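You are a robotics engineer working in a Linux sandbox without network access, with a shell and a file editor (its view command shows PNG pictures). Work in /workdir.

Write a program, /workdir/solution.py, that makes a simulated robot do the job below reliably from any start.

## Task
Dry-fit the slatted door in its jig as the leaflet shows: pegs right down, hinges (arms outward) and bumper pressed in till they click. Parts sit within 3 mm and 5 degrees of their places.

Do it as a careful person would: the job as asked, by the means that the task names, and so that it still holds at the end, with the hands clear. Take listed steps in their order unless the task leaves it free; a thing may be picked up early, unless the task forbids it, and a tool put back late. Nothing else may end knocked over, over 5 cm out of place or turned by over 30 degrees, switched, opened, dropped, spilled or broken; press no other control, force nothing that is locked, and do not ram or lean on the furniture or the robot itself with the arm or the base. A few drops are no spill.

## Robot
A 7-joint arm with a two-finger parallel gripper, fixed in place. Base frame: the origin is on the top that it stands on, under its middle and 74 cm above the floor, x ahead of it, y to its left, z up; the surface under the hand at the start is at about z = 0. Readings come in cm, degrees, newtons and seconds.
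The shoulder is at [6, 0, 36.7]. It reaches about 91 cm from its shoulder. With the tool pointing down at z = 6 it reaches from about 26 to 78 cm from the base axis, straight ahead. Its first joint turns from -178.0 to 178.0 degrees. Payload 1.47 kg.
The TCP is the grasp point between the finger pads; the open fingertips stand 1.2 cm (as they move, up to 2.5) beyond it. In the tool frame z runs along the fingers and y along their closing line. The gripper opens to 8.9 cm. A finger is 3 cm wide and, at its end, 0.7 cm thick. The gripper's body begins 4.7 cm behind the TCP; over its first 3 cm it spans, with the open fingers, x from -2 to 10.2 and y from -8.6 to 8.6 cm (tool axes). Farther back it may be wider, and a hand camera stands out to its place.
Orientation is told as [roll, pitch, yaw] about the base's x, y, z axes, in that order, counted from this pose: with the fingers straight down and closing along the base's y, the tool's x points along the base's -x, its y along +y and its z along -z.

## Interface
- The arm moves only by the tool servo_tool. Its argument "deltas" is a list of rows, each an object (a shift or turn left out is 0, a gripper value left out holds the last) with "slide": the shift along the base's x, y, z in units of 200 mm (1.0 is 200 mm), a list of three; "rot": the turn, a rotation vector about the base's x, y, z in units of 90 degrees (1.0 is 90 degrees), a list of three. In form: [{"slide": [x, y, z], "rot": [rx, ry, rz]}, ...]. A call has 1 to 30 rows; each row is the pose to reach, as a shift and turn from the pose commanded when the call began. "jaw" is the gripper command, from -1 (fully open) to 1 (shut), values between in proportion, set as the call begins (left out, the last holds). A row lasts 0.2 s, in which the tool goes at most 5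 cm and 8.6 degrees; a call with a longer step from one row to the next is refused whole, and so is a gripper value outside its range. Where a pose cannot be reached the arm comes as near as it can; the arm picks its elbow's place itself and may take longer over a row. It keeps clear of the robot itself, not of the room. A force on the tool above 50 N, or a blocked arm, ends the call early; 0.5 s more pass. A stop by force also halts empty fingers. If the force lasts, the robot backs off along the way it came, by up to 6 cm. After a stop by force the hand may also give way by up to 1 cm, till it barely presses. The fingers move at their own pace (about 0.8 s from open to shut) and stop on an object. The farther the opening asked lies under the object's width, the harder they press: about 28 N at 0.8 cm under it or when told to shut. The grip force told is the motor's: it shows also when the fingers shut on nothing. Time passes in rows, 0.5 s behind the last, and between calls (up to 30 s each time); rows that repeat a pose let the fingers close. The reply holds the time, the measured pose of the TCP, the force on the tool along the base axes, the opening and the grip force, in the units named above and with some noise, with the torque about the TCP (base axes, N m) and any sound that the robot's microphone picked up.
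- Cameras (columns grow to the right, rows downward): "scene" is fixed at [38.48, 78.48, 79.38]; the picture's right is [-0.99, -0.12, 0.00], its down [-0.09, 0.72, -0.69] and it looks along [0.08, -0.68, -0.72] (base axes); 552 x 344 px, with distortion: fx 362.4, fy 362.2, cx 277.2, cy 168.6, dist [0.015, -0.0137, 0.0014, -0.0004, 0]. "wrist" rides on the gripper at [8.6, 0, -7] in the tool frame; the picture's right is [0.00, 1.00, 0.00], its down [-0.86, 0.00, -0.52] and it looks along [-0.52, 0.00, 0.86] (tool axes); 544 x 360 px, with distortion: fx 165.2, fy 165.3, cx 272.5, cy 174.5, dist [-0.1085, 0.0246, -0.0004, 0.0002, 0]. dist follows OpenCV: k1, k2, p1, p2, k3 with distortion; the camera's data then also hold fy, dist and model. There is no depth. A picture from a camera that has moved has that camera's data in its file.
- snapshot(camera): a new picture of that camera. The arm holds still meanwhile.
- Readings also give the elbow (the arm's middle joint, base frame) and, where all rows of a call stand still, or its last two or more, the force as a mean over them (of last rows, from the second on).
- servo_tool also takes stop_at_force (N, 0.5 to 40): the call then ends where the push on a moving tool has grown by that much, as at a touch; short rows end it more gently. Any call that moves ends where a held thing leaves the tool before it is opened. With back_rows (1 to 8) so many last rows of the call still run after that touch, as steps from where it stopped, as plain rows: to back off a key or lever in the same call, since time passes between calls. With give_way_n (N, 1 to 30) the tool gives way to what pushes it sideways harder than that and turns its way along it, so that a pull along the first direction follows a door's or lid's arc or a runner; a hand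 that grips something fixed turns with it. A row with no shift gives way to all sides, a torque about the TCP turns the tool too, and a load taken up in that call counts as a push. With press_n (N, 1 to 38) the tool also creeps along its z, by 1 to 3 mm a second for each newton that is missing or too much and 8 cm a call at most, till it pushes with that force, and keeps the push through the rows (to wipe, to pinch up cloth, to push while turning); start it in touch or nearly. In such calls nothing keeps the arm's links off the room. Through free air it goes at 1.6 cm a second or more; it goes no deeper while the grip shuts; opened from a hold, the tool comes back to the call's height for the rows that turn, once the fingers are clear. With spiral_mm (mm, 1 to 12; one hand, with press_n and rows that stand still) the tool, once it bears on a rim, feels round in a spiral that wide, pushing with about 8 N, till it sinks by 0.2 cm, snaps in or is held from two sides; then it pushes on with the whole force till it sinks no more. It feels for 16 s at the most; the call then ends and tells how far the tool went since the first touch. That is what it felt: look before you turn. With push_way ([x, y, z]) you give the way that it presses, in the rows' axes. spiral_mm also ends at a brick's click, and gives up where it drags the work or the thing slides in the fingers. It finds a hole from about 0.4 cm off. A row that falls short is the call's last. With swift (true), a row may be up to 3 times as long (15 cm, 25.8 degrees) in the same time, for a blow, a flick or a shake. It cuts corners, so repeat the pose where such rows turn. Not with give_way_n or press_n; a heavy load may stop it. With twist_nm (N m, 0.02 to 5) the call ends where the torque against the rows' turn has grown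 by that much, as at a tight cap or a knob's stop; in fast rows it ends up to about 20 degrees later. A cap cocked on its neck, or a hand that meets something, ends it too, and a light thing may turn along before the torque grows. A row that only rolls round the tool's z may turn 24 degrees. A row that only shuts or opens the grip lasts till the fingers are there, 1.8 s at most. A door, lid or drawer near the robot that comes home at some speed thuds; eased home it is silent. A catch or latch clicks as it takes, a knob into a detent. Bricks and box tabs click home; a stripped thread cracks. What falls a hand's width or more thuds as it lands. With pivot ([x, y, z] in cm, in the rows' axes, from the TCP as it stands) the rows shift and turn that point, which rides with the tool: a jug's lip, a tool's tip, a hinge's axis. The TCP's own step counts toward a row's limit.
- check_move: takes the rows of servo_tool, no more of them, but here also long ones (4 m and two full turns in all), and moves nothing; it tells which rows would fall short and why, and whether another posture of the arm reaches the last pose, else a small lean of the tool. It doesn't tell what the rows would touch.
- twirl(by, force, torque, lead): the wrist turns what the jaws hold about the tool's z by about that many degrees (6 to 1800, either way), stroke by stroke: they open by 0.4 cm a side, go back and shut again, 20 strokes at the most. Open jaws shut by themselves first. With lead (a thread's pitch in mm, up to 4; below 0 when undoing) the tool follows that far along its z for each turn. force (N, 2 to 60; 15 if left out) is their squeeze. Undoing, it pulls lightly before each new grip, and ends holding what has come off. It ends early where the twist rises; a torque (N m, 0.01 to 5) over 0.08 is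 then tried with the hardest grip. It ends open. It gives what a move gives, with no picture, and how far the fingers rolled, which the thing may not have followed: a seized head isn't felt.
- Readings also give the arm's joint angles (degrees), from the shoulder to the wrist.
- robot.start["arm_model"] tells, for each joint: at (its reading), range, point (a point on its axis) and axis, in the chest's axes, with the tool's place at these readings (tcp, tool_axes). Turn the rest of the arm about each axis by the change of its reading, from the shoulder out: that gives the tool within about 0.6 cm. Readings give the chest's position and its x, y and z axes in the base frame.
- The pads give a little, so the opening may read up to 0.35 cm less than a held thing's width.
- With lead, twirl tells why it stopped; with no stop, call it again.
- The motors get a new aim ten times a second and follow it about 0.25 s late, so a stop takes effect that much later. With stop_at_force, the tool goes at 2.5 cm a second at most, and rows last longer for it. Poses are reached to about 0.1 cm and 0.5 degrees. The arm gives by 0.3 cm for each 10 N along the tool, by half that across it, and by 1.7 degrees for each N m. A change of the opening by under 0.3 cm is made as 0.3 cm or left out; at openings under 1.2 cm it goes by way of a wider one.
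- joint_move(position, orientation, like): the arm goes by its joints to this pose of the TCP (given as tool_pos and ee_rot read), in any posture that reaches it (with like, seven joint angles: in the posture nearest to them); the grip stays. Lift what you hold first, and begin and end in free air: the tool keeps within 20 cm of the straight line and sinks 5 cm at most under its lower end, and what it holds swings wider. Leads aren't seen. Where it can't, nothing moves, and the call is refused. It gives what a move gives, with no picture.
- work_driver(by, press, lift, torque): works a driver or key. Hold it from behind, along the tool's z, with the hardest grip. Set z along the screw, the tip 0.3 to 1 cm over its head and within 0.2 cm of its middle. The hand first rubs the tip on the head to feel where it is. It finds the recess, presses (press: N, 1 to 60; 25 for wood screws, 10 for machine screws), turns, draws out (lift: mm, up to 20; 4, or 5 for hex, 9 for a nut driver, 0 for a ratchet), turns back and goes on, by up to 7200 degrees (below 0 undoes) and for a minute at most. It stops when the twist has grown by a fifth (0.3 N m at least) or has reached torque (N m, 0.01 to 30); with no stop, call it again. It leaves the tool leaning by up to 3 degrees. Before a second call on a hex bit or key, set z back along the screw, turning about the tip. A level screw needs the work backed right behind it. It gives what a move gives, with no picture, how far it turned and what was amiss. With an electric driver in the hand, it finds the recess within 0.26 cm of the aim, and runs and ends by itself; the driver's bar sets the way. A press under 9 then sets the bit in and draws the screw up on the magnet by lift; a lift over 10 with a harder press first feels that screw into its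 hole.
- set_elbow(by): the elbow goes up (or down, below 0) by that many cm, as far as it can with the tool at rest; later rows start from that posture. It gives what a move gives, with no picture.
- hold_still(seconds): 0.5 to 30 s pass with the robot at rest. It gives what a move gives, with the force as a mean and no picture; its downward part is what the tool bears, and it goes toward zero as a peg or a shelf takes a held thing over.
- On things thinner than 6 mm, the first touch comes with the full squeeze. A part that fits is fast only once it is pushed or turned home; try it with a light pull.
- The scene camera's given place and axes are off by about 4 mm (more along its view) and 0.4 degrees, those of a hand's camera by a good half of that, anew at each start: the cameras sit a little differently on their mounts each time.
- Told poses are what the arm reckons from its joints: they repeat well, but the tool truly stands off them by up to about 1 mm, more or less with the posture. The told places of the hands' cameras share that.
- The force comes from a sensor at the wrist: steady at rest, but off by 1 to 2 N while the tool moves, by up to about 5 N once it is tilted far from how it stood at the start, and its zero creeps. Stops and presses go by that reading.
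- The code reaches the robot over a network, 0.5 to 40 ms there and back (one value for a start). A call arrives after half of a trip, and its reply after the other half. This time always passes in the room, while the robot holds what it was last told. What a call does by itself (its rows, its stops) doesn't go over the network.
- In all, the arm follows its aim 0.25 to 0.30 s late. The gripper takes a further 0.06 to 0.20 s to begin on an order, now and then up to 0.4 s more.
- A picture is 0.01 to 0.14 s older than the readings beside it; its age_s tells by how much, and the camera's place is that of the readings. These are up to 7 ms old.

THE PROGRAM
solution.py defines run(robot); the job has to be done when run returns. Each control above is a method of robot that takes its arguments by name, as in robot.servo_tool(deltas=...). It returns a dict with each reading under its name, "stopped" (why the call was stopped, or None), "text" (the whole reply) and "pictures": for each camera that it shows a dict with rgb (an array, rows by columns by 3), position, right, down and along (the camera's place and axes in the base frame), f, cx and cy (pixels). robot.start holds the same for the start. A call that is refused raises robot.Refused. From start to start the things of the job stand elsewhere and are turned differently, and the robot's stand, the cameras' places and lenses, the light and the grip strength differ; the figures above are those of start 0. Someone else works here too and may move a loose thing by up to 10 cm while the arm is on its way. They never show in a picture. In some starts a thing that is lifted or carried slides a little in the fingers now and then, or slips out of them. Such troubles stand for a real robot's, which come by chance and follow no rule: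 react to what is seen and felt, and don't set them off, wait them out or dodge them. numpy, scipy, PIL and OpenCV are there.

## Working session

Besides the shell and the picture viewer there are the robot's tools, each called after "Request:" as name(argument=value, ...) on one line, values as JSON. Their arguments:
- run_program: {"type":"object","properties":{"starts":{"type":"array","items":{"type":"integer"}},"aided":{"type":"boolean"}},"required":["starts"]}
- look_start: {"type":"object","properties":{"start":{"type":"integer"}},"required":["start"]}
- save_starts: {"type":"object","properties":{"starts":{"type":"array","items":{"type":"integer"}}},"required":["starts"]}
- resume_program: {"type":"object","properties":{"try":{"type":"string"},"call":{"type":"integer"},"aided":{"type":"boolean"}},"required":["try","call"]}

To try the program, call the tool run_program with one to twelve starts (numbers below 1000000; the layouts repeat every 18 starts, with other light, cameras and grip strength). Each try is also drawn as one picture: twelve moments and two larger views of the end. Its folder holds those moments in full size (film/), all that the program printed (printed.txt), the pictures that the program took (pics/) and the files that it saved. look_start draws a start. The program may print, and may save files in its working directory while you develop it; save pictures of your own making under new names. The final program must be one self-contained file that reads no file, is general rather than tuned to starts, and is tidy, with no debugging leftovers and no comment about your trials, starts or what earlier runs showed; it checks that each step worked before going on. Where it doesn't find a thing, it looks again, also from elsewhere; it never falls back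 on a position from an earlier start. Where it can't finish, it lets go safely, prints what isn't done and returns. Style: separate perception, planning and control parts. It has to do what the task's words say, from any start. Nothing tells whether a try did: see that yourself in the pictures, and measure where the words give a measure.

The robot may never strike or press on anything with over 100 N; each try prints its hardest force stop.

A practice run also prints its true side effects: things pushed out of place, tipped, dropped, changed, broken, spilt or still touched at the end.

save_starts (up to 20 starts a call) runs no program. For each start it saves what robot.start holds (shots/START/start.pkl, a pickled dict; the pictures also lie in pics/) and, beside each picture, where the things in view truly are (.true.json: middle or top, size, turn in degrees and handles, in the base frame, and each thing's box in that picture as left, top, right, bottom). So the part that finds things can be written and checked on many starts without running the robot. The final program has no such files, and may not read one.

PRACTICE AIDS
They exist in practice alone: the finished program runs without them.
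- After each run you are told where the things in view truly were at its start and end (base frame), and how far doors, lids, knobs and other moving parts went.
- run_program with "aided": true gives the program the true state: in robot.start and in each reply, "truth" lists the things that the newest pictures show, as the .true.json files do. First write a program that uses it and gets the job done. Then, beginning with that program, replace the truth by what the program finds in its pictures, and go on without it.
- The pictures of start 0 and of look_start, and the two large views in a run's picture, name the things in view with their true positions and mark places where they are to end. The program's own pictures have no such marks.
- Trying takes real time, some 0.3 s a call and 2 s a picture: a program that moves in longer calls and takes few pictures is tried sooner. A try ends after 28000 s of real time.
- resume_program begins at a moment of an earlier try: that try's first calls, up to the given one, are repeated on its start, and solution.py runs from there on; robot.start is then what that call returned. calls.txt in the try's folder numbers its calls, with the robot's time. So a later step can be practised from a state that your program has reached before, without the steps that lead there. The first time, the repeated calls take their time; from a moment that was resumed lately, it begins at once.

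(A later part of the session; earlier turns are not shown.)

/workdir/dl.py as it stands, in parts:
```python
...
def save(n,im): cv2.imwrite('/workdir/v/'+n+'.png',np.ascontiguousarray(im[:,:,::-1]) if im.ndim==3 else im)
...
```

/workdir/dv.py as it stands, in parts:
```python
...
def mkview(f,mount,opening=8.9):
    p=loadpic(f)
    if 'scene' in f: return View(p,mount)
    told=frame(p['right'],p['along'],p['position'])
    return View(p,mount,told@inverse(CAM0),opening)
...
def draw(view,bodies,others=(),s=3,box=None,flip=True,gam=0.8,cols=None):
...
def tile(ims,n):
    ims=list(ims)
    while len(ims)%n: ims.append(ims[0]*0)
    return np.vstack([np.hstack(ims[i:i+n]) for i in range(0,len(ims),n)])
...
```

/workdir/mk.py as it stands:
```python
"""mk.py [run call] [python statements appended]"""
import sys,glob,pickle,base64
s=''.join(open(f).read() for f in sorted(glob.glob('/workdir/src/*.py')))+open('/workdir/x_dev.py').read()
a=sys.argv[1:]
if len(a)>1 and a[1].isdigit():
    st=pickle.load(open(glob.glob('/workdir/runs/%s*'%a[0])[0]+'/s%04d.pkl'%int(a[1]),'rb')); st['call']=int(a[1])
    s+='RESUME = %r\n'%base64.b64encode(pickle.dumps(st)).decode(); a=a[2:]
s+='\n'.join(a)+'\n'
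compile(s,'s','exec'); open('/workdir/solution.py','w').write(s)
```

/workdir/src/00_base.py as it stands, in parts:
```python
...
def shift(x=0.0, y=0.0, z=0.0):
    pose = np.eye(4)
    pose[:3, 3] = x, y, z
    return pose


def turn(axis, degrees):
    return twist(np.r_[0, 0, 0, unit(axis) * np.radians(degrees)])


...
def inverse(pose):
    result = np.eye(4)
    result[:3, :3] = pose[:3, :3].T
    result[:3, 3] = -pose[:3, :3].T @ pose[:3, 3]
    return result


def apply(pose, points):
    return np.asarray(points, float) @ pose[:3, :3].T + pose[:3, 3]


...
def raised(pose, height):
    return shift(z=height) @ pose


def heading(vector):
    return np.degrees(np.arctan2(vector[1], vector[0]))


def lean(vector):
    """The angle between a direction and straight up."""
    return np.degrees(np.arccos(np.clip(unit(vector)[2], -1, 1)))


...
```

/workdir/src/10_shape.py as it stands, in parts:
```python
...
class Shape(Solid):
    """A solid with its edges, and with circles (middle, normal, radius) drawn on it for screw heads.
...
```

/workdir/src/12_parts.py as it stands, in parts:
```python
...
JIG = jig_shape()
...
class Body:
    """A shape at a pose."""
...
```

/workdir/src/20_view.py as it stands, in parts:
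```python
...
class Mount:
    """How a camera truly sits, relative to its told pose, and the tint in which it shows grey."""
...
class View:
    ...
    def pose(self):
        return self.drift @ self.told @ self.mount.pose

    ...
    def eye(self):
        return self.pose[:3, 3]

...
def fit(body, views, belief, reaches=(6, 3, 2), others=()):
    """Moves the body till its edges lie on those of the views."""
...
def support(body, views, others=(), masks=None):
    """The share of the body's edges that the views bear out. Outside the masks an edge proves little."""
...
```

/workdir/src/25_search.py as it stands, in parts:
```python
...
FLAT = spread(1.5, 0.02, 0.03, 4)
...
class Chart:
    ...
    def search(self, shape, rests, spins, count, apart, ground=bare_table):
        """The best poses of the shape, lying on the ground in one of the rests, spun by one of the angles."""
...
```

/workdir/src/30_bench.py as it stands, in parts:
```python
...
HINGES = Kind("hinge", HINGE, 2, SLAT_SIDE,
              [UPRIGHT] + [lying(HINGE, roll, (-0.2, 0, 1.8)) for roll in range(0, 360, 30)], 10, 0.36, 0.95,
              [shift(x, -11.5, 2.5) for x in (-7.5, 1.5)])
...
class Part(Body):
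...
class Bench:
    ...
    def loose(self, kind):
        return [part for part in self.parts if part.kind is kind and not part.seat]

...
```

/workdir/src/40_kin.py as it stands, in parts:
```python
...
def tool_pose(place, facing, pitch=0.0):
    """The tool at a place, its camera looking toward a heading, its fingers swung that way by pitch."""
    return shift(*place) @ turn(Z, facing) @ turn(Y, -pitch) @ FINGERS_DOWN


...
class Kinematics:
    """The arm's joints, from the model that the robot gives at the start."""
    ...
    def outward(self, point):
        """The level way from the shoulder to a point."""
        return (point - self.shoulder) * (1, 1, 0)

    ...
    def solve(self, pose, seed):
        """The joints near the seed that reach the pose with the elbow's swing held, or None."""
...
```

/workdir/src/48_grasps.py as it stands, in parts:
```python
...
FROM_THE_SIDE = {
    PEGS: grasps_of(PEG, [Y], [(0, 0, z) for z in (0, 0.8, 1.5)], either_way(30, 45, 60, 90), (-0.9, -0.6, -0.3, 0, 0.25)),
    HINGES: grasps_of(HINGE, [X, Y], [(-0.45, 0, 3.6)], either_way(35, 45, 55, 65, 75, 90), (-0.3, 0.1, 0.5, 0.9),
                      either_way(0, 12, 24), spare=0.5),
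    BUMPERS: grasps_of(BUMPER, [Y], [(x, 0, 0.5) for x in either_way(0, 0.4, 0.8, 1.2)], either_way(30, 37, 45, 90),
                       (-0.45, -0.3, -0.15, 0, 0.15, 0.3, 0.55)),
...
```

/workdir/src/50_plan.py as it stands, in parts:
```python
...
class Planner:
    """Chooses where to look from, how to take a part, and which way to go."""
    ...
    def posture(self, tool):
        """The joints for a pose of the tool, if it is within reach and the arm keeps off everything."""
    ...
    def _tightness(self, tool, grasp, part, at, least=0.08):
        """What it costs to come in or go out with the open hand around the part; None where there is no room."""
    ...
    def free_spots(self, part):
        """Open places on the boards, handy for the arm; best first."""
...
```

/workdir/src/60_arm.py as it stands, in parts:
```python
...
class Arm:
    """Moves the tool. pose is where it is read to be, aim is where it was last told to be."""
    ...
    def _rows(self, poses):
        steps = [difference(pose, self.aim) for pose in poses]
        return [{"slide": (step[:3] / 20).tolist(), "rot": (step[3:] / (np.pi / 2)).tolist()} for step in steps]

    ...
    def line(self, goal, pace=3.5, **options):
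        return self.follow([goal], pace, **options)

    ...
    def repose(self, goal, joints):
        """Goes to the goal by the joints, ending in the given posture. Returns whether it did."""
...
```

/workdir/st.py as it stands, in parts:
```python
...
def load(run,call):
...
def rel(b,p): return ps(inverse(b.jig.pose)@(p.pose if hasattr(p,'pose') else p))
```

```bash
cd /workdir && cat > t30.py <<'E'
from st import *
import re as _re
run=sys.argv[1]
calls=sorted(int(_re.search(r's(\d+)\.pkl',f).group(1)) for f in glob.glob('runs/%s/s0*.pkl'%run))
for c in calls:
    b,V,F=load(run,c)
    if not V or c<38 or c>330: continue
    for v in V: v.drift=np.eye(4)
    j=Body(JIG,b.jig.pose); others=[x for x in b.bodies if x is not b.jig]
    s0=support(j,V,others)
    fit(j,V,FLAT,(4,3,2),others)
    d=inverse(b.jig.pose)@j.pose
    out=['jig(%.2f %.2f %.2f s%.2f/%.2f)'%(d[0,3],d[1,3],heading(d[:3,0]),s0,support(j,V,others))]
    for s in b.seats[:4]:
        if s.part:
            p=Part(s.kind,s.part.pose); others=[x for x in b.bodies if x is not s.part]
            fit(p,V,FLAT,(4,3,2),others)
            d=inverse(b.jig.pose)@p.pose; e=d[:3,3]-s.drawn[:3,3]
            out.append('(%.2f %.2f %.2f s%.2f)'%(e[0],e[1],(heading(d[:3,0])+90)%180-90,support(p,V,others)))
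    if s0>0: print(c,len(V),' '.join(out))
E
python3 t30.py 018_start19; sed -n 70,110p runs/018_start19/trace.txt | cut -c1-200 | head -0
```

```text
38 1 jig(0.14 -0.08 -0.19 s0.55/0.67)
43 1 jig(0.12 -0.04 0.17 s0.41/0.49)
53 1 jig(-0.00 -0.04 -0.69 s0.52/0.58) (-0.00 -0.00 -0.03 s0.85)
58 1 jig(0.10 0.11 -0.12 s0.34/0.61) (-0.11 0.06 0.33 s0.72)
67 1 jig(0.09 -0.07 -0.11 s0.53/0.54) (0.22 -0.28 -0.10 s0.63) (0.58 -0.21 -1.51 s0.48)
74 1 jig(0.12 -0.04 0.13 s0.53/0.63) (0.05 0.02 0.57 s0.48) (-0.02 -0.09 -0.20 s0.72)
81 1 jig(-0.13 0.02 -0.47 s0.47/0.55) (-0.42 -0.15 -0.06 s0.61) (-0.13 -0.22 -0.67 s0.59)
85 2 jig(-0.05 -0.05 -0.23 s0.49/0.50) (-0.02 0.01 -0.68 s0.56) (0.00 -0.03 0.39 s0.40)
88 1 jig(0.17 0.03 -0.13 s0.50/0.55) (0.07 0.03 -0.27 s0.80) (0.11 -0.13 -0.58 s0.73)
93 1 jig(-0.04 0.03 -0.38 s0.50/0.54) (0.06 0.04 -0.14 s0.84) (0.27 -0.25 -0.96 s0.67)
99 1 jig(-0.03 0.03 -0.19 s0.52/0.57) (0.03 0.01 -0.23 s0.82) (0.32 -0.32 -1.05 s0.69)
118 2 jig(0.03 0.02 -0.19 s0.62/0.64) (0.05 -0.05 0.02 s0.73) (0.36 -0.19 -0.92 s0.71) (0.23 -0.01 -0.63 s0.78)
121 1 jig(0.05 -0.04 0.40 s0.71/0.71) (0.13 0.13 0.06 s0.71) (-0.03 -0.01 -0.11 s0.00) (0.28 0.09 -0.31 s0.79)
126 1 jig(-0.04 0.07 0.21 s0.56/0.56) (0.02 0.15 -0.37 s0.82) (-0.25 0.09 -2.76 s0.47) (0.45 0.29 -0.06 s0.78)
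136 1 jig(0.09 0.03 -0.25 s0.50/0.66) (-0.09 -0.10 -0.03 s0.00) (0.07 -0.01 -0.33 s0.84) (0.20 0.10 -0.85 s0.56) (0.04 -0.09 -0.16 s0.85)
142 1 jig(0.10 0.09 -0.23 s0.47/0.68) (0.04 0.01 -0.30 s0.77) (-0.03 -0.01 -0.11 s0.00) (0.26 0.04 -0.72 s0.73) (0.16 -0.20 -0.30 s0.78)
161 1 jig(0.08 0.00 0.09 s0.46/0.50) (-0.09 -0.10 -0.03 s0.00) (0.05 0.01 -0.32 s0.65) (0.14 0.13 -0.38 s0.56) (0.03 -0.00 -0.63 s0.71)
167 1 jig(-0.13 0.04 -0.36 s0.46/0.62) (-0.09 -0.10 -0.03 s0.00) (0.05 -0.09 -0.36 s0.68) (0.10 0.01 -0.35 s0.87) (0.04 -0.21 -0.29 s0.53)
190 1 jig(0.08 0.01 -0.45 s0.51/0.64) (0.01 0.14 -0.39 s0.78) (-0.03 -0.01 -0.11 s0.00) (0.15 0.15 -1.05 s0.73) (0.07 0.01 -0.26 s0.77)
216 1 jig(-0.10 0.18 -0.40 s0.45/0.70) (-0.09 -0.10 -0.03 s0.00) (0.08 0.04 -0.17 s0.67) (0.12 0.11 -0.67 s0.56) (0.07 0.06 -0.29 s0.85)
234 1 jig(-0.06 -0.07 -0.59 s0.75/0.80) (-0.17 0.07 0.16 s0.74) (-0.06 0.02 -0.47 s0.83) (-0.21 0.05 -0.56 s0.72) (0.02 -0.02 -0.29 s0.00)
239 1 jig(0.12 0.00 -0.42 s0.52/0.64) (-0.11 0.06 -0.18 s0.63) (-0.00 0.02 -0.28 s0.83) (-0.00 0.15 -0.51 s0.47) (-0.02 -0.00 -0.48 s0.78)
246 1 jig(0.04 -0.07 -0.43 s0.53/0.73) (-0.20 0.13 -0.55 s0.75) (-0.03 -0.02 -0.31 s0.83) (-0.21 0.16 -0.40 s0.73) (-0.08 -0.08 -0.57 s0.83)
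249 2 jig(0.03 -0.06 -0.47 s0.55/0.63) (-0.09 0.17 -0.21 s0.69) (-0.03 -0.02 -0.34 s0.55) (0.12 0.17 -0.24 s0.62) (-0.07 -0.03 -0.78 s0.74)
252 1 jig(0.15 0.00 -0.49 s0.54/0.66) (-0.09 0.15 -0.47 s0.74) (0.05 0.00 -0.35 s0.84) (-0.05 0.15 -0.19 s0.78) (-0.00 -0.02 -0.56 s0.79)
257 1 jig(0.09 0.05 -0.53 s0.52/0.66) (-0.15 0.06 -0.51 s0.62) (0.00 -0.02 -0.31 s0.82) (-0.03 0.18 -0.74 s0.52) (0.02 -0.01 -0.55 s0.77)
262 1 jig(0.08 0.06 -0.51 s0.54/0.66) (-0.21 0.15 -0.57 s0.69) (0.01 -0.01 -0.31 s0.80) (-0.36 0.20 -0.73 s0.00) (0.02 -0.01 -0.59 s0.74)
270 1 jig(0.12 0.05 -0.48 s0.57/0.65) (-0.10 0.10 -0.45 s0.77) (0.05 0.07 -0.31 s0.84) (-0.13 0.22 -0.41 s0.80) (0.00 0.01 -0.62 s0.87)
276 1 jig(-0.06 -0.08 -0.59 s0.78/0.82) (-0.26 0.03 -0.59 s0.52) (-0.06 0.03 -0.53 s0.81) (0.05 0.06 -0.64 s0.64) (0.02 -0.02 -0.29 s0.00)
281 2 jig(0.08 -0.01 -0.30 s0.62/0.69) (0.13 -0.06 0.85 s0.64) (0.05 -0.00 -0.30 s0.72) (-0.00 0.03 -0.47 s0.77) (0.05 0.05 -0.91 s0.59)
284 1 jig(-0.07 -0.06 -0.65 s0.77/0.84) (-0.18 0.04 -0.12 s0.65) (-0.05 0.04 -0.55 s0.80) (-0.02 0.09 -0.53 s0.66) (0.02 -0.02 -0.29 s0.00)
289 1 jig(0.13 0.13 -0.10 s0.46/0.80) (-0.27 0.04 -1.13 s0.63) (-0.00 0.02 -0.32 s0.83) (0.04 0.16 -0.33 s0.47) (-0.06 -0.04 -0.69 s0.83)
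296 1 jig(0.02 0.08 -0.56 s0.54/0.53) (-0.23 0.13 -0.61 s0.71) (-0.02 -0.06 -0.33 s0.81) (-0.04 0.15 -0.52 s0.72) (-0.06 -0.10 -0.67 s0.79)
302 1 jig(-0.05 -0.11 -0.65 s0.75/0.81) (-0.09 -0.10 -0.03 s0.00) (-0.10 -0.07 -0.55 s0.80) (0.10 0.04 -0.67 s0.78) (0.02 -0.02 -0.29 s0.00)
308 1 jig(-0.18 0.15 -0.15 s0.40/0.59) (-0.29 0.02 -1.14 s0.62) (0.02 -0.10 -0.32 s0.83) (0.06 0.07 -0.47 s0.62) (0.01 -0.06 -0.72 s0.71)
315 1 jig(0.02 0.08 -0.48 s0.48/0.62) (-0.10 -0.01 -0.38 s0.68) (0.04 -0.07 -0.35 s0.85) (0.01 0.10 -0.28 s0.79) (-0.01 -0.08 -0.49 s0.78)
322 1 jig(-0.06 -0.08 -0.73 s0.71/0.75) (-0.09 -0.10 -0.03 s0.00) (-0.12 -0.07 -0.48 s0.60) (0.03 0.08 -0.75 s0.68) (0.02 -0.02 -0.29 s0.00)
328 1 jig(-0.21 0.12 -0.95 s0.43/0.56) (-0.34 -0.10 -0.19 s0.00) (0.04 -0.09 -0.29 s0.84) (0.05 0.08 -0.86 s0.72) (0.44 -0.12 -0.58 s0.63)
```

View /workdir/runs/018_start19/s0074_held.jpg

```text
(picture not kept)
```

Request:
save_starts(starts=[19])

```text
shots/19: start.pkl, pics/000_scene.true.json, pics/000_wrist.true.json
```

```bash
cd /workdir && sleep 2; cat shots/19/pics/000_scene.true.json 2>/dev/null | head -c 1200; ls shots/19 shots/19/pics
```

```text
{"time_s": 0.0, "things": [{"name": "door jig", "centre": [52.3, 4.2, 1.4], "size": [28.0, 36.0, 2.7], "yaw": 135.0, "tilt": 0, "foot_top_z": [0.0, 2.7], "box": [192, 125, 349, 249]}, {"name": "hinge stile", "centre": [72.4, -16.1, 2.1], "size": [5.0, 32.0, 1.8], "yaw": 135.0, "tilt": 0, "foot_top_z": [1.2, 3.0], "box": [166, 104, 254, 159]}, {"name": "bumper stile", "centre": [66.7, -10.4, 2.1], "size": [5.0, 32.0, 1.8], "yaw": 135.0, "tilt": 0, "foot_top_z": [1.2, 3.0], "box": [180, 114, 270, 173]}, {"name": "half-lap rail", "centre": [76.4, -23.0, 2.1], "size": [24.0, 4.5, 1.8], "yaw": -135.0, "tilt": 0, "foot_top_z":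 [1.2, 3.0], "box": [168, 95, 235, 134]}, {"name": "half-lap rail", "centre": [83.9, -29.0, 2.1], "size": [24.0, 4.5, 1.8], "yaw": 39.0, "tilt": 0, "foot_top_z": [1.2, 3.0], "box": [150, 85, 217, 120]}, {"name": "walnut slat", "centre": [34.3, 14.0, 1.8], "size": [15.9, 2.0, 1.2], "yaw": -132.0, "tilt": 0, "foot_top_z": [1.2, 2.4], "box": [315, 186, 357, 227]}, {"name": "walnut slat", "centre": [30.5, 17.3, 1.8], "size": [15.9, 2.0, 1.2], "yaw": -132.0, "tilt": 0, "foot_top_z": [1.2, 2.4], "box": [330, 196, 372, 239]}, {"name": "walnut slat", "centre": [26.8, 20.6, shots/19:
pics
start.pkl

shots/19/pics:
000_scene.json
000_scene.png
000_scene.true.json
000_wrist.json
000_wrist.png
000_wrist.true.json
```

```bash
cd /workdir && cat > t31.py <<'E'
from st import *
import collections
b,V,F=load('018_start20',410)
K=Kinematics(pickle.load(open('shots/20/start.pkl','rb')))
P=Planner(K,b)
part=b.loose(HINGES)[0]; print(rel(b,part), lean(part.pose[:3,2]), 'x axis',part.pose[:3,0].round(2),'y axis',part.pose[:3,1].round(2))
print([ (apply(inverse(b.jig.pose),s).round(1), round(np.linalg.norm(K.outward(s)))) for s in P.free_spots(part)[:8]])
G=FROM_THE_SIDE[HINGES]; print(len(G))
cnt=collections.Counter()
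for g in G:
    tool=part.pose@g.entry
    tl=lean(-tool[:3,2]); el=lean(-(inverse(g.held))[:3,2])
    if tl>=70: continue
    t=P._tightness(tool,g,part,part.pose)
    cnt[(round(el),'xy'[int(abs(inverse(g.held)[1,1])>.5)],round(tl/5)*5,t is not None)]+=1
for k in sorted(cnt): print(k,cnt[k])
print(HINGES.rests[0][2,3],[ (round(lean(r[:3,2])),round(r[2,0],2)) for r in HINGES.rests[1:]])
E
python3 t31.py
```

```text
[37.72 7.15 2.37 | -16.33 -87.46 -52.69] 87.68743900688692 x axis [0.01 0.04 1.  ] y axis [-0.91  0.41 -0.01]
[(array([37. ,  5.5,  1.1]), 37), (array([37. ,  9.1,  1.1]), 34), (array([33.5,  9.1,  1.1]), 33), (array([30. ,  9.1,  1.1]), 32), (array([26.5,  9. ,  1.1]), 32), (array([-30.4,   8.5,   1.2]), 64), (array([-30.4,   4.9,   1.2]), 66), (array([-33.9,   8.5,   1.2]), 67)]
930
(35, 'y', 55, False) 30
(45, 'y', 45, False) 32
(45, 'y', 50, False) 8
(55, 'x', 70, False) 16
(55, 'y', 35, False) 18
(55, 'y', 40, False) 12
(65, 'x', 65, False) 8
(65, 'x', 70, False) 8
(65, 'y', 25, False) 22
(65, 'y', 25, True) 2
(65, 'y', 30, False) 8
(65, 'y', 35, False) 8
(75, 'x', 65, False) 16
(75, 'y', 15, False) 8
(75, 'y', 15, True) 4
(75, 'y', 20, False) 4
(75, 'y', 20, True) 2
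(75, 'y', 25, False) 12
(90, 'x', 65, False) 16
(90, 'y', 0, False) 5
(90, 'y', 0, True) 3
(90, 'y', 10, False) 4
(90, 'y', 10, True) 4
(90, 'y', 15, False) 4
(90, 'y', 15, True) 4
(90, 'y', 25, False) 12
(90, 'y', 25, True) 4
0.95 [(108, np.float64(-0.95)), (108, np.float64(-0.82)), (108, np.float64(-0.48)), (99, np.float64(-0.0)), (84, np.float64(0.5)), (78, np.float64(0.85)), (87, np.float64(1.0)), (78, np.float64(0.85)), (84, np.float64(0.5)), (99, np.float64(0.0)), (108, np.float64(-0.48)), (108, np.float64(-0.82))]
```

View /workdir/runs/018_start20/s0410_hinge.jpg

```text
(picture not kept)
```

```bash
cd /workdir && grep -E "^(38[0-6]|50[0-2]|21[6-9]|22[01]) " runs/018_start20/trace.txt | cut -c1-420; cat > t32.py <<'E'
from st import *
s=pickle.load(open('shots/20/start.pkl','rb')); K=Kinematics(s); print(K.limits.T, K.points.round(1))
for S in range(18):
    T=json.load(open('shots/%d/pics/000_scene.true.json'%S))['things']
    j=[t for t in T if t['name']=='door jig'][0]; J=shift(j['centre'][0],j['centre'][1],0)@turn(Z,j['yaw'])
    print(S,j['centre'][:2],j['yaw'],[(t['name'][:6],apply(inverse(J),t['centre']).round(1).tolist(),t['centre'][:2],t['yaw'],t['tilt']) for t in T if t['tilt']>20])
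E
python3 t32.py
```

```text
216 10 {'stop_at_force': 4} [66.45 -13.91 3.98 | 180.0 -59.9 -60.0] [66.46, -13.91, 4.62] [0.  0.1 0.4] 0.92 [  3.4  77.6  10.   74.8  80.3 -60.8 -33.7] ["stopped in row 8: the force on the tool changed by as much as was asked; the commanded pose now lies on the row's line, as far along as the tool got"]
217 1 {'jaw': 0.49662921348314604} [66.45 -13.91 4.62 | 180.0 -59.9 -60.0] [66.46, -13.91, 4.61] [-0.04  0.05 -0.27] 2.21 [  3.4  77.6  10.   74.8  80.3 -60.8 -33.7] []
218 5 {} [65.59 -12.41 5.62 | 180.0 -59.9 -60.0] [65.59, -12.4, 5.64] [ 0.   0.1 -0.6] 2.21 [  4.4  74.9  10.7  79.2  80.6 -62.2 -31.9] []
219 1 {} [64.29 -10.16 7.13 | 180.0 -59.9 -60.0] [64.26, -10.2, 7.07] [ 0.2 -0.1 -0.7] 2.21 [  5.9  71.3  11.8  84.5  81.5 -64.5 -29.9] []
220 1 {'jaw': -1.0} [64.29 -10.16 7.13 | 180.0 -59.9 -60.0] [64.27, -10.14, 7.16] [ 0.12 -0.08 -0.55] 8.87 [  5.9  71.2  11.9  84.5  81.6 -64.5 -30. ] []
221 23 {} [63.09 -11.50 9.04 | 180.0 0.0 -45.1] [62.89, -11.4, 10.76] [ 0.1  0.3 -0.7] 8.87 [ -21.3   86.8   71.    27.9  107.4  -83.1 -129.3] ['out of reach, approached as far as the arm can: row 23 (row 23: the arm is stretched; short by 1.7 cm and 2.0 degrees)']
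380 1 {'jaw': -1.0} [19.31 30.00 9.49 | 180.0 2.7 66.1] [19.36, 29.9, 9.53] [ 0.19  0.15 -0.58] 8.87 [ 60.5   7.4   5.  155.9  -1.9  19.3   1. ] []
381 4 {} [18.09 24.68 8.65 | 180.0 0.0 74.9] [18.1, 24.63, 8.65] [ 0.1  0.  -0.8] 8.87 [ 58.8   2.3   4.8 168.   -0.2   9.6 -11.1] []
383 22 {} [11.88 27.19 8.65 | 180.0 0.0 -15.1] [11.85, 27.18, 10.92] [ 0.2  0.1 -0.3] 8.87 [ 52.2  -4.6  27.9 167.8   7.8  16.2  87.7] ["out of reach, approached as far as the arm can: row 22 (row 22: the arm would meet the robot's body; short by 2.3 cm and 0.0 degrees)"]
384 4 {} [11.85 27.18 24.00 | -179.8 0.0 -15.2] [11.92, 27.12, 23.96] [ 0.2  0.1 -0.8] 8.87 [ 59.  -34.4  19.5 161.5  14.   51.9  81.8] []
386 22 {} [11.88 27.19 8.65 | 180.0 0.0 -15.1] [11.84, 27.2, 10.74] [-0.1  0.1 -0.6] 8.87 [ 39.4  -4.5  41.5 167.6  10.9  16.1  85.3] ["out of reach, approached as far as the arm can: row 22 (row 22: the arm would meet the robot's body; short by 2.1 cm and 0.0 degrees)"]
500 5 {} [18.10 24.76 8.74 | 180.0 0.0 74.9] [18.05, 24.8, 8.76] [ 0.   0.1 -0.5] 8.87 [ 76.    2.2 -11.2 167.7   2.8  10.4 -12.9] []
502 23 {} [11.88 27.26 8.74 | 180.0 0.0 -15.1] [14.0, 26.37, 10.68] [ 0.2  0.3 -0.6] 8.87 [ 72.7  -3.7   0.4 168.2  -1.1  15.6  57.8] ["out of reach, approached as far as the arm can: row 16 (row 16: the arm would meet the robot's body; short by 0.4 cm and 6.0 degrees)"]
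[[-175. -116. -175.   -3. -175.  -95. -175.]
 [ 175.  118.  175.  181.  175.  178.  175.]] [[  6.    0.   36.7]
 [  6.    0.   36.7]
 [ 12.3  22.5  54.4]
 [ 16.7  20.   56. ]
 [ 40.5  -5.7  57.8]
 [ 40.5  -5.7  57.8]
 [ 44.7 -12.   48.2]]
0 [48.8, 7.8] 135.0 []
1 [52.3, 4.2] 135.0 []
2 [52.3, 11.3] 135.0 [('press-', [17.8, -19.0, 1.9], [53.1, 37.3], 19.0, 79)]
3 [48.8, 14.8] 135.0 [('press-', [19.4, -18.6, 2.1], [48.2, 41.7], 47.0, 103)]
4 [52.3, 11.3] 135.0 [('press-', [19.3, -18.3, 2.1], [51.6, 37.9], 18.0, 88)]
5 [30.0, -24.0] 90.0 [('press-', [19.1, -18.4, 2.2], [48.4, -4.9], 0.0, 74), ('push-i', [39.8, -16.0, 2.0], [46.0, 15.8], 96.0, 90)]
6 [55.9, 7.8] 135.0 []
7 [48.8, 7.8] 135.0 []
8 [52.3, 4.2] 135.0 []
9 [55.9, 7.8] 135.0 [('press-', [20.4, -17.7, 2.0], [54.0, 34.7], 57.0, 77), ('press-', [33.4, -17.7, 1.6], [44.8, 44.0], -52.0, 87)]
10 [48.8, 7.8] 135.0 [('press-', [20.8, -17.5, 2.0], [46.5, 34.9], 68.0, 77)]
11 [48.8, 7.8] 135.0 []
12 [35.0, -29.0] 90.0 [('press-', [20.3, -17.5, 2.0], [52.5, -8.7], 15.0, 77)]
13 [40.0, 26.0] 90.0 []
14 [55.9, 7.8] 135.0 []
15 [48.8, 7.8] 135.0 [('press-', [21.1, -17.8, 1.6], [46.5, 35.3], 132.0, 87), ('press-', [32.0, -17.7, 2.0], [38.7, 42.9], 67.0, 78)]
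16 [45.0, -19.0] 90.0 [('press-', [15.9, -10.0, 2.4], [55.0, -3.1], -103.0, 96), ('press-', [32.8, -17.6, 2.1], [62.6, 13.8], -12.0, 77)]
17 [52.3, 11.3] 135.0 [('press-', [35.1, -18.1, 2.0], [40.3, 48.9], 75.0, 78)]
```

```bash
cd /workdir && cat > x_t2.py <<'E'
def run(robot):
    import pickle
    arm = Arm(robot); out = []
    arm.line(raised(arm.aim, 5))
    for bearing in (-50, 60):
        high = tool_pose((6 + 40 * np.cos(np.radians(bearing)), 40 * np.sin(np.radians(bearing)), 25), bearing + 180)
        arm.repose(high, arm.kinematics.posture(high))
        for z, pitch, spin in itertools.product((5, 9, 16), (0, 15, 30), (0, 45, 90, 135, -45, -90, -135)):
            if bearing > 0 and (pitch or spin < 0): continue
            def at(r, z=z, share=1):
                place = (6 + r * np.cos(np.radians(bearing)), r * np.sin(np.radians(bearing)), z)
                return shift(*place) @ turn(Z, bearing) @ turn(Y, pitch * share) @ turn(Z, -bearing) @ tool_pose((0, 0, 0), bearing + 180 + spin * share)
            rs = np.arange(36, 11, -1.0)
            poses = [at(40, 20, 0.5), at(40)] + [at(r) for r in rs]
            text = robot.check_move(deltas=arm._rows(poses))['text']
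            out.append((bearing, z, pitch, spin, text))
    pickle.dump(out, open('near.pkl', 'wb'))
    print(out[0][-1][:900])
E
python3 mk.py "$(cat x_t2.py)"
```

```text
(no output)
```

Request:
run_program(starts=[5])

```text
start 5: the program ran to its end; ended at 11 s after 78 calls; force stops 0; side effects: none; picture: runs/020_start5/film.png
truly, at the start (base frame, cm): door jig middle [30.0, -24.0, 1.4], turned 90.0 degrees; hinge stile middle [27.9, -52.4, 2.1], turned 89.0 degrees; bumper stile middle [28.0, -44.4, 2.1], turned 89.0 degrees; half-lap rail middle [25.7, -60.2, 2.1], turned 179.0 degrees; half-lap rail middle [26.7, -68.1, 2.1], turned -10.0 degrees; walnut slat middle [22.8, -4.0, 1.8], turned 180.0 degrees; walnut slat middle [22.8, 1.0, 1.8], turned 180.0 degrees; walnut slat middle [22.8, 6.0, 1.8], turned 180.0 degrees; walnut slat middle [22.8, 11.0, 1.8], turned 180.0 degrees; walnut slat middle [22.8, 16.0, 1.8], turned 180.0 degrees; corner peg middle [34.5, -4.0, 3.0], turned 90.0 degrees; press-in hinge middle [48.4, -4.9, 2.2], turned 0.0 degrees; press-in hinge middle [41.5, 7.7, 4.5], turned 90.0 degrees; push-in bumper middle [46.0, 15.8, 2.0], turned 96.0 degrees; slat parts board middle [30.0, 6.0, 1.3], turned 90.0 degrees
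truly, at the end (base frame, cm): door jig middle [30.0, -24.0, 1.4], turned 90.0 degrees; hinge stile middle [27.9, -52.4, 2.1], turned 89.0 degrees; bumper stile middle [28.0, -44.4, 2.1], turned 89.0 degrees; half-lap rail middle [25.7, -60.2, 2.1], turned 179.0 degrees; half-lap rail middle [26.7, -68.1, 2.1], turned -10.0 degrees; walnut slat middle [22.8, -4.0, 1.8], turned 180.0 degrees; walnut slat middle [22.8, 1.0, 1.8], turned 180.0 degrees; walnut slat middle [22.8, 6.0, 1.8], turned 180.0 degrees; walnut slat middle [22.8, 11.0, 1.8], turned 180.0 degrees; walnut slat middle [22.8, 16.0, 1.8], turned 180.0 degrees; press-in hinge middle [48.4, -4.9, 2.2], turned 0.0 degrees; press-in hinge middle [41.5, 7.7, 4.5], turned 90.0 degrees; push-in bumper middle [46.0, 15.8, 2.0], turned 96.0 degrees; slat parts board middle [30.0, 6.0, 1.3], turned 90.0 degrees
would fall short: row 23, 24, 25, 26, 27 (row 23: the arm would meet the robot's body; short by 0.9 cm and 0.0 degrees; no clear posture reaches the last pose from here)
```

```bash
cd /workdir && cat > t33.py <<'E'
from st import *
import re
K=Kinematics(pickle.load(open('shots/5/start.pkl','rb')))
rs=np.r_[40,40,np.arange(36,11,-1.0)]
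for bearing,z,pitch,spin,text in pickle.load(open('runs/020_start5/near.pkl','rb')):
    m=re.search(r'row (\d+)',text); r=rs[int(m.group(1))-1] if m else 11
    why=re.search(r'\(row \d+: ([^;]*)',text)
    def at(r):
        place=(6+r*np.cos(np.radians(bearing)),r*np.sin(np.radians(bearing)),z)
        return shift(*place)@turn(Z,bearing)@turn(Y,pitch)@turn(Z,-bearing)@tool_pose((0,0,0),bearing+180+spin)
    mine=min([q for q in np.arange(40,8,-1.) if K.posture(at(q)) is not None] or [99])
    j=K.solve(at(r+1),(bearing,10,0,150,0,20,0))
    print(bearing,z,pitch,spin,'last ok',r+1,'mine',mine,None if j is None else j.round(), why and why.group(1)[4:22])
E
python3 t33.py
```

```text
-50 5 0 0 last ok 17.0 mine 16.0 [-50.   9.   0. 184.  -0. -14.  -0.] arm would meet the
-50 5 0 45 last ok 16.0 mine 16.0 [-50.   9.   0. 186.  -0. -15. -45.] arm would meet the
-50 5 0 90 last ok 21.0 mine 16.0 [-50.  10.   0. 178.   0.  -8. -90.] arm would meet the
-50 5 0 135 last ok 20.0 mine 16.0 [ -50.   10.    0.  179.   -0.   -9. -135.] arm would meet the
-50 5 0 -45 last ok 20.0 mine 16.0 [-50.  10.   0. 179.   0.  -9.  45.] arm would meet the
-50 5 0 -90 last ok 21.0 mine 16.0 [-50.  10.   0. 178.  -0.  -8.  90.] arm would meet the
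-50 5 0 -135 last ok 17.0 mine 16.0 [-50.   9.   0. 184.   0. -13. 135.] arm would meet the
-50 5 15 0 last ok 16.0 mine 15.0 [-50.   6.   0. 176.  -0.  13.   0.] arm would meet the
-50 5 15 45 last ok 14.0 mine 15.0 [-50.   5.   0. 179.  -0.  11. -45.] arm would meet the
-50 5 15 90 last ok 19.0 mine 15.0 [-50.   9.   0. 170.   0.  16. -90.] arm would meet the
-50 5 15 135 last ok 19.0 mine 15.0 [ -50.    9.    0.  170.   -0.   16. -135.] arm would meet the
-50 5 15 -45 last ok 19.0 mine 15.0 [-50.   9.   0. 170.  -0.  16.  45.] arm would meet the
-50 5 15 -90 last ok 19.0 mine 15.0 [-50.   9.   0. 170.  -0.  16.  90.] arm would meet the
-50 5 15 -135 last ok 16.0 mine 15.0 [-50.   6.   0. 176.  -0.  13. 135.] arm would meet the
-50 5 30 0 last ok 14.0 mine 9.0 [-50.  12.   0. 167.  -0.  31.   0.] arm would meet the
-50 5 30 45 last ok 14.0 mine 9.0 [-50.  12.   0. 167.   0.  31. -45.] arm would meet the
-50 5 30 90 last ok 19.0 mine 9.0 [-50.  16.   0. 157.  -0.  36. -90.] arm would meet the
-50 5 30 135 last ok 19.0 mine 9.0 [ -50.   16.    0.  157.    0.   36. -135.] arm would meet the
-50 5 30 -45 last ok 19.0 mine 9.0 [-50.  16.   0. 157.  -0.  36.  45.] arm would meet the
-50 5 30 -90 last ok 19.0 mine 9.0 [-50.  16.   0. 157.  -0.  36.  90.] arm would meet the
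-50 5 30 -135 last ok 14.0 mine 9.0 [-50.  12.   0. 167.  -0.  31. 135.] arm would meet the
-50 9 0 0 last ok 17.0 mine 22.0 [-50. -17.   0. 188.  -0.   9.  -0.] t 4 at its end (1 
-50 9 0 45 last ok 17.0 mine 22.0 [-50. -17.   0. 188.   0.   9. -45.] t 4 at its end (1 
-50 9 0 90 last ok 20.0 mine 22.0 [-50. -10.   0. 182.  -0.   8. -90.] arm would meet the
-50 9 0 135 last ok 21.0 mine 22.0 [ -50.   -9.    0.  180.   -0.    8. -135.] arm would meet the
-50 9 0 -45 last ok 20.0 mine 22.0 [-50. -10.   0. 182.   0.   8.  45.] arm would meet the
-50 9 0 -90 last ok 20.0 mine 22.0 [-50. -10.   0. 182.   0.   8.  90.] arm would meet the
-50 9 0 -135 last ok 19.0 mine 22.0 [-50. -13.   0. 184.   0.   8. 135.] arm would meet the
-50 9 15 0 last ok 15.0 mine 16.0 [-50. -12.   0. 180.  -0.  28.  -0.] arm would meet the
-50 9 15 45 last ok 14.0 mine 16.0 [-50. -15.   0. 181.  -0.  28. -45.] t 4 at its end (1 
-50 9 15 90 last ok 20.0 mine 16.0 [-50.  -3.   0. 170.  -0.  29. -90.] arm would meet the
-50 9 15 135 last ok 20.0 mine 16.0 [ -50.   -3.    0.  170.   -0.   29. -135.] arm would meet the
-50 9 15 -45 last ok 20.0 mine 16.0 [-50.  -4.   0. 170.  -0.  29.  45.] arm would meet the
-50 9 15 -90 last ok 20.0 mine 16.0 [-50.  -4.   0. 170.  -0.  29.  90.] arm would meet the
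-50 9 15 -135 last ok 14.0 mine 16.0 [-50. -15.   0. 181.  -0.  28. 135.] t 4 at its end (1 
-50 9 30 0 last ok 15.0 mine 9.0 [-50.   1.   0. 166.  -0.  43.  -0.] arm would meet the
-50 9 30 45 last ok 14.0 mine 9.0 [-50.  -0.   0. 168.  -0.  42. -45.] arm would meet the
-50 9 30 90 last ok 19.0 mine 9.0 [-50.   6.   0. 159.  -0.  45. -90.] arm would meet the
-50 9 30 135 last ok 20.0 mine 9.0 [ -50.    8.    0.  157.   -0.   46. -135.] arm would meet the
-50 9 30 -45 last ok 20.0 mine 9.0 [-50.   8.   0. 157.  -0.  46.  45.] arm would meet the
-50 9 30 -90 last ok 19.0 mine 9.0 [-50.   6.   0. 159.  -0.  45.  90.] arm would meet the
-50 9 30 -135 last ok 14.0 mine 9.0 [-50.  -0.   0. 168.  -0.  42. 135.] arm would meet the
-50 16 0 0 last ok 17.0 mine 22.0 [-50. -57.   0. 187.  -0.  49.  -0.] t 4 at its end (1 
-50 16 0 45 last ok 17.0 mine 22.0 [-50. -57.   0. 187.  -0.  49. -45.] t 4 at its end (1 
-50 16 0 90 last ok 17.0 mine 22.0 [-50. -57.   0. 187.  -0.  49. -90.] t 4 at its end (1 
-50 16 0 135 last ok 17.0 mine 22.0 [ -50.  -57.    0.  187.   -0.   49. -135.] t 4 at its end (1 
-50 16 0 -45 last ok 17.0 mine 22.0 [-50. -57.   0. 187.  -0.  49.  45.] t 4 at its end (1 
-50 16 0 -90 last ok 17.0 mine 22.0 [-50. -57.   0. 187.  -0.  49.  90.] t 4 at its end (1 
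-50 16 0 -135 last ok 18.0 mine 22.0 [-50. -51.   0. 186.  -0.  45. 135.] t 4, 7 at its end 
-50 16 15 0 last ok 12 mine 15.0 [-50. -51.   0. 183.  -0.  63.  -0.] None
-50 16 15 45 last ok 12 mine 15.0 [-50. -51.   0. 183.  -0.  62. -45.] None
-50 16 15 90 last ok 14.0 mine 15.0 [-50. -42.   0. 180.  -0.  57. -90.] arm would meet the
-50 16 15 135 last ok 12 mine 15.0 [ -50.  -51.    0.  183.    0.   62. -135.] None
-50 16 15 -45 last ok 12 mine 15.0 [-50. -51.   0. 183.  -0.  62.  45.] None
-50 16 15 -90 last ok 14.0 mine 15.0 [-50. -42.   0. 180.  -0.  57.  90.] arm would meet the
-50 16 15 -135 last ok 12 mine 15.0 [-50. -51.   0. 183.  -0.  62. 135.] None
-50 16 30 0 last ok 12 mine 9.0 [-50. -25.   0. 171.  -0.  63.  -0.] None
-50 16 30 45 last ok 12 mine 9.0 [-50. -25.   0. 172.  -0.  63. -45.] None
-50 16 30 90 last ok 12 mine 9.0 [-50. -25.   0. 171.  -0.  63. -90.] None
-50 16 30 135 last ok 12 mine 9.0 [ -50.  -25.    0.  171.   -0.   63. -135.] None
-50 16 30 -45 last ok 12 mine 9.0 [-50. -25.   0. 172.  -0.  63.  45.] None
-50 16 30 -90 last ok 12 mine 9.0 [-50. -25.   0. 171.  -0.  63.  90.] None
-50 16 30 -135 last ok 12 mine 9.0 [-50. -25.   0. 171.  -0.  63. 135.] None
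60 5 0 0 last ok 25.0 mine 16.0 [ 60.  12.   0. 171.   0.  -3.  -0.] arm would meet the
60 5 0 45 last ok 29.0 mine 16.0 [ 60.  15.   0. 163.  -0.   2. -45.] arm would meet the
60 5 0 90 last ok 25.0 mine 16.0 [ 60.  12.   0. 171.  -1.  -3. -90.] arm would meet the
60 5 0 135 last ok 23.0 mine 16.0 [  60.   11.    0.  174.   -0.   -5. -135.] arm would meet the
60 9 0 0 last ok 24.0 mine 22.0 [ 60.  -4.   0. 175.  -0.   9.  -0.] arm would meet the
60 9 0 45 last ok 27.0 mine 22.0 [ 60.   1.   0. 169.  -0.  10. -45.] arm would meet the
60 9 0 90 last ok 24.0 mine 22.0 [ 60.  -4.   0. 175.  -0.   9. -90.] arm would meet the
60 9 0 135 last ok 21.0 mine 22.0 [  60.   -9.    0.  180.   -0.    8. -135.] arm would meet the
60 16 0 0 last ok 17.0 mine 22.0 [ 60. -57.   0. 188.  -0.  49.  -0.] t 4 at its end (1 
60 16 0 45 last ok 17.0 mine 22.0 [ 60. -57.   0. 188.  -0.  49. -45.] t 4 at its end (1 
60 16 0 90 last ok 17.0 mine 22.0 [ 60. -57.   0. 188.  -0.  49. -90.] t 4 at its end (1 
60 16 0 135 last ok 17.0 mine 22.0 [  60.  -57.    0.  188.   -0.   49. -135.] t 4 at its end (1 
```

```bash
cd /workdir && cat > x_t2.py <<'E'
def run(robot):
    import pickle
    arm = Arm(robot); out = []
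    arm.line(raised(arm.aim, 5))
    for bearing in (0, 20, 40, 55, 70, 85, 100, -20, -40, -60, -80, -100):
        high = tool_pose((6 + 40 * np.cos(np.radians(bearing)), 40 * np.sin(np.radians(bearing)), 35), bearing + 180)
        arm.repose(high, arm.kinematics.posture(high))
        for z, pitch, spin in itertools.product((5, 9, 13), (15,), (0, 45, 90, -45)):
            def at(r, z=z, share=1):
                place = (6 + r * np.cos(np.radians(bearing)), r * np.sin(np.radians(bearing)), z)
                return shift(*place) @ turn(Z, bearing) @ turn(Y, pitch * share) @ turn(Z, -bearing) @ tool_pose((0, 0, 0), bearing + 180 + spin * share)
            rs = np.arange(36, 11, -1.0)
            poses = [at(40, 20, 0.5), at(40)] + [at(r) for r in rs]
            text = robot.check_move(deltas=arm._rows(poses))['text']
            out.append((bearing, z, pitch, spin, text))
    pickle.dump(out, open('near.pkl', 'wb'))
E
python3 mk.py "$(cat x_t2.py)"
```

```text
(no output)
```

Request:
run_program(starts=[5])

```text
start 5: the program ran to its end; ended at 28 s after 157 calls; force stops 0; side effects: none; picture: runs/021_start5/film.png
truly, at the start (base frame, cm): door jig middle [30.0, -24.0, 1.4], turned 90.0 degrees; hinge stile middle [27.9, -52.4, 2.1], turned 89.0 degrees; bumper stile middle [28.0, -44.4, 2.1], turned 89.0 degrees; half-lap rail middle [25.7, -60.2, 2.1], turned 179.0 degrees; half-lap rail middle [26.7, -68.1, 2.1], turned -10.0 degrees; walnut slat middle [22.8, -4.0, 1.8], turned 180.0 degrees; walnut slat middle [22.8, 1.0, 1.8], turned 180.0 degrees; walnut slat middle [22.8, 6.0, 1.8], turned 180.0 degrees; walnut slat middle [22.8, 11.0, 1.8], turned 180.0 degrees; walnut slat middle [22.8, 16.0, 1.8], turned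 180.0 degrees; corner peg middle [34.5, -4.0, 3.0], turned 90.0 degrees; press-in hinge middle [48.4, -4.9, 2.2], turned 0.0 degrees; press-in hinge middle [41.5, 7.7, 4.5], turned 90.0 degrees; push-in bumper middle [46.0, 15.8, 2.0], turned 96.0 degrees; slat parts board middle [30.0, 6.0, 1.3], turned 90.0 degrees
truly, at the end (base frame, cm): door jig middle [30.0, -24.0, 1.4], turned 90.0 degrees; hinge stile middle [27.9, -52.4, 2.1], turned 89.0 degrees; bumper stile middle [28.0, -44.4, 2.1], turned 89.0 degrees; half-lap rail middle [25.7, -60.2, 2.1], turned 179.0 degrees; half-lap rail middle [26.7, -68.1, 2.1], turned -10.0 degrees; walnut slat middle [22.8, -4.0, 1.8], turned 180.0 degrees; walnut slat middle [22.8, 1.0, 1.8], turned 180.0 degrees; walnut slat middle [22.8, 6.0, 1.8], turned 180.0 degrees; walnut slat middle [22.8, 11.0, 1.8], turned 180.0 degrees; walnut slat middle [22.8, 16.0, 1.8], turned 180.0 degrees; press-in hinge middle [48.4, -4.9, 2.2], turned 0.0 degrees; press-in hinge middle [41.5, 7.7, 4.5], turned 90.0 degrees; door leaflet middle [-1.9, -35.8, 13.3], turned 87.0 degrees
```

View /workdir/shots/5/pics/000_scene.png

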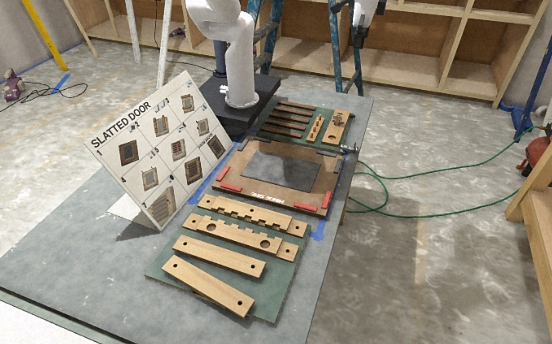

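```bash
cd /workdir && cat > t33.py <<'E'
from st import *
import re
rs=np.r_[40,40,np.arange(36,11,-1.0)]
rows={}
for bearing,z,pitch,spin,text in pickle.load(open('runs/021_start5/near.pkl','rb')):
    m=re.search(r'row (\d+)',text); r=rs[int(m.group(1))-1] if m else 11
    sh=re.search(r'short by ([\d.]+) cm',text)
    r=r+(float(sh.group(1)) if sh else 0)
    rows.setdefault(bearing,[]).append('%s%.0f'%('' if 'body' in text else '*',r))
for b in sorted(rows): print(b,' | '.join(' '.join(rows[b][k:k+4]) for k in (0,4,8)))
for S in (5,20,12,13,16):
    s=pickle.load(open('shots/%d/start.pkl'%S,'rb')); print(S,s['chest position'],s['chest axes'], Kinematics(s).shoulder)
ims=[]
for S in (5,20,13,0):
    v=mkview('shots/%d/pics/000_scene.png'%S,Mount())
    b=Body(Shape([(-16,14,-15,15,0,10)],step=0.6),np.eye(4))
    ims.append(draw(v,[b],s=3,box=((3,0,5),75),flip=False))
save('riser',tile(ims,2))
E
python3 t33.py; cat dl.py | head -20
```

```text
-100 15 17 19 18 | 16 18 19 19 | *14 *14 *14 *14
-80 15 18 19 17 | 16 19 19 18 | *14 *14 *14 *14
-60 16 17 21 18 | 14 16 21 19 | *11 *14 *14 *11
-40 15 *13 16 18 | 16 *14 17 18 | *11 *14 *14 *11
-20 *11 *11 15 14 | *11 *14 14 *14 | *11 *14 *14 *14
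0 *11 *13 15 *13 | *11 *14 14 *14 | *11 *14 14 *14
20 *11 14 15 *11 | *11 *14 14 *14 | *11 *14 *14 *14
40 16 18 16 *13 | 16 18 17 *14 | *11 *11 *14 *14
55 23 25 21 17 | 23 24 21 18 | *11 *11 *14 14
70 24 27 29 24 | 23 27 29 22 | *11 *11 14 *11
85 23 26 28 26 | 24 26 28 27 | *11 *11 *14 *11
100 24 27 28 26 | 25 27 28 26 | *11 *14 20 *11
5 [0.01, 0.01, 36.71] [[1.0, 0.0, 0.0], [0.0, 1.0, 0.0], [0.0, 0.0, 1.0]] [6.010e+00 1.000e-02 3.671e+01]
20 [0.0, 0.02, 36.71] [[1.0, -0.0002, 0.0], [0.0002, 1.0, 0.0], [0.0, 0.0, 1.0]] [5.99999988e+00 1.88000000e-02 3.67100000e+01]
12 [0.03, 0.01, 36.69] [[1.0, 0.0, 0.0], [0.0, 1.0, 0.0], [0.0, 0.0, 1.0]] [6.030e+00 1.000e-02 3.669e+01]
13 [0.0, 0.01, 36.69] [[1.0, 0.0, 0.0], [0.0, 1.0, 0.0], [0.0, 0.0, 1.0]] [6.000e+00 1.000e-02 3.669e+01]
16 [0.0, -0.01, 36.69] [[1.0, 0.0, 0.0], [0.0, 1.0, 0.0], [0.0, 0.0, 1.0]] [ 6.000e+00 -1.000e-02  3.669e+01]
import json,pickle,numpy as np,cv2,glob,os
def loadpic(png):
    p=json.load(open(png[:-4]+'.json'))
    for k in ('position','right','down','along','dist'): p[k]=np.array(p[k],float)
    p['rgb']=cv2.imread(png)[:,:,::-1].copy()
    return p
def Rm(p): return np.array([p['right'],p['down'],p['along']])
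def K(p): return np.array([[p['f'],0,p['cx']],[0,p['fy'],p['cy']],[0,0,1]])
def proj(p,X):
    X=np.asarray(X,float); c=(X-p['position'])@Rm(p).T
    x=c[...,0]/c[...,2]; y=c[...,1]/c[...,2]; r=x*x+y*y; k1,k2,p1,p2,k3=p['dist']
    g=1+k1*r+k2*r*r+k3*r**3
    return np.stack([p['f']*(x*g+2*p1*x*y+p2*(r+2*x*x))+p['cx'],p['fy']*(y*g+p1*(r+2*y*y)+2*p2*x*y)+p['cy']],-1)
def ray(p,uv):
    n=cv2.undistortPointsIter(np.array(uv,float).reshape(-1,1,2),K(p),p['dist'],None,None,(3,100,1e-9)).reshape(-1,2)
    return np.c_[n,np.ones(len(n))]@Rm(p)
def onz(p,uv,z):
    d=ray(p,uv); return p['position']+d*((z-p['position'][2])/d[:,2])[:,None]
def tri(ps,uvs):
    A=np.zeros((3,3));b=np.zeros(3)
```

View /workdir/v/riser.png

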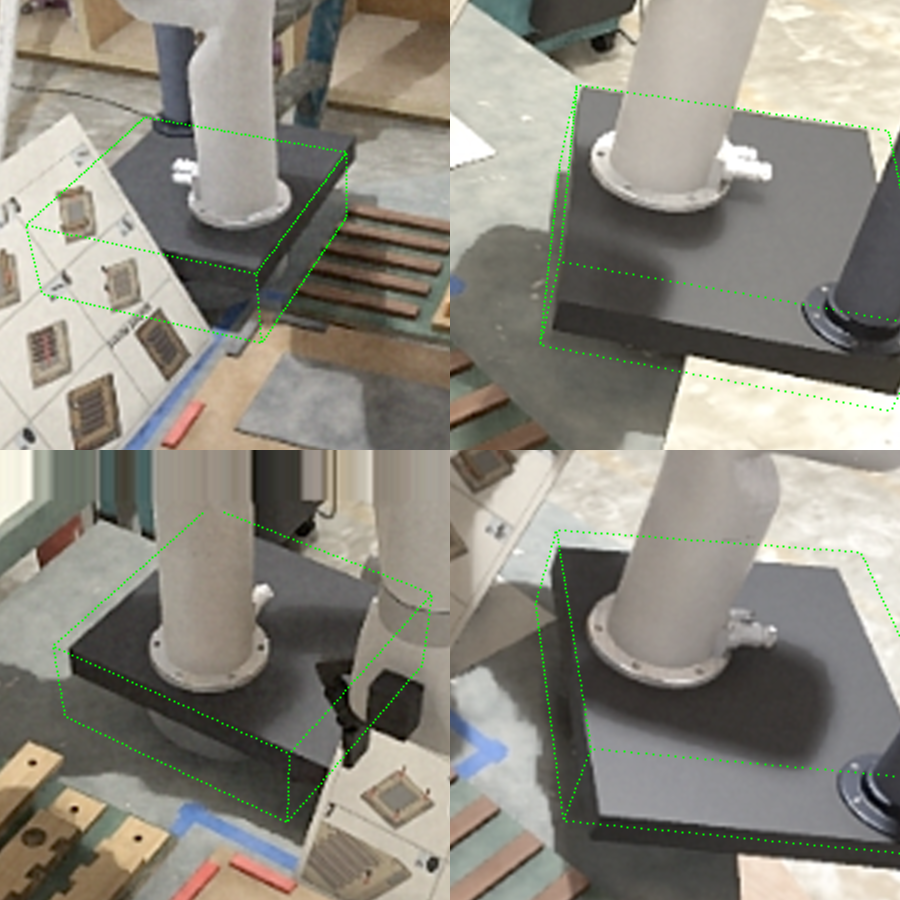

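```bash
cd /workdir && cat > t33.py <<'E'
from st import *
ims=[]
for S in (5,20,13,0,12,16):
    v=mkview('shots/%d/pics/000_scene.png'%S,Mount())
    b=Body(Shape([(-18,13,-11.5,20.5,7,10)],[(-12,15.5,2.8,10,40),(0,0,9,0,7)],step=0.6),np.eye(4))
    ims.append(draw(v,[b],s=2,box=((0,3,7),100),flip=False,gam=0.6))
save('riser',tile(ims,3))
E
python3 t33.py
```

```text
(no output)
```

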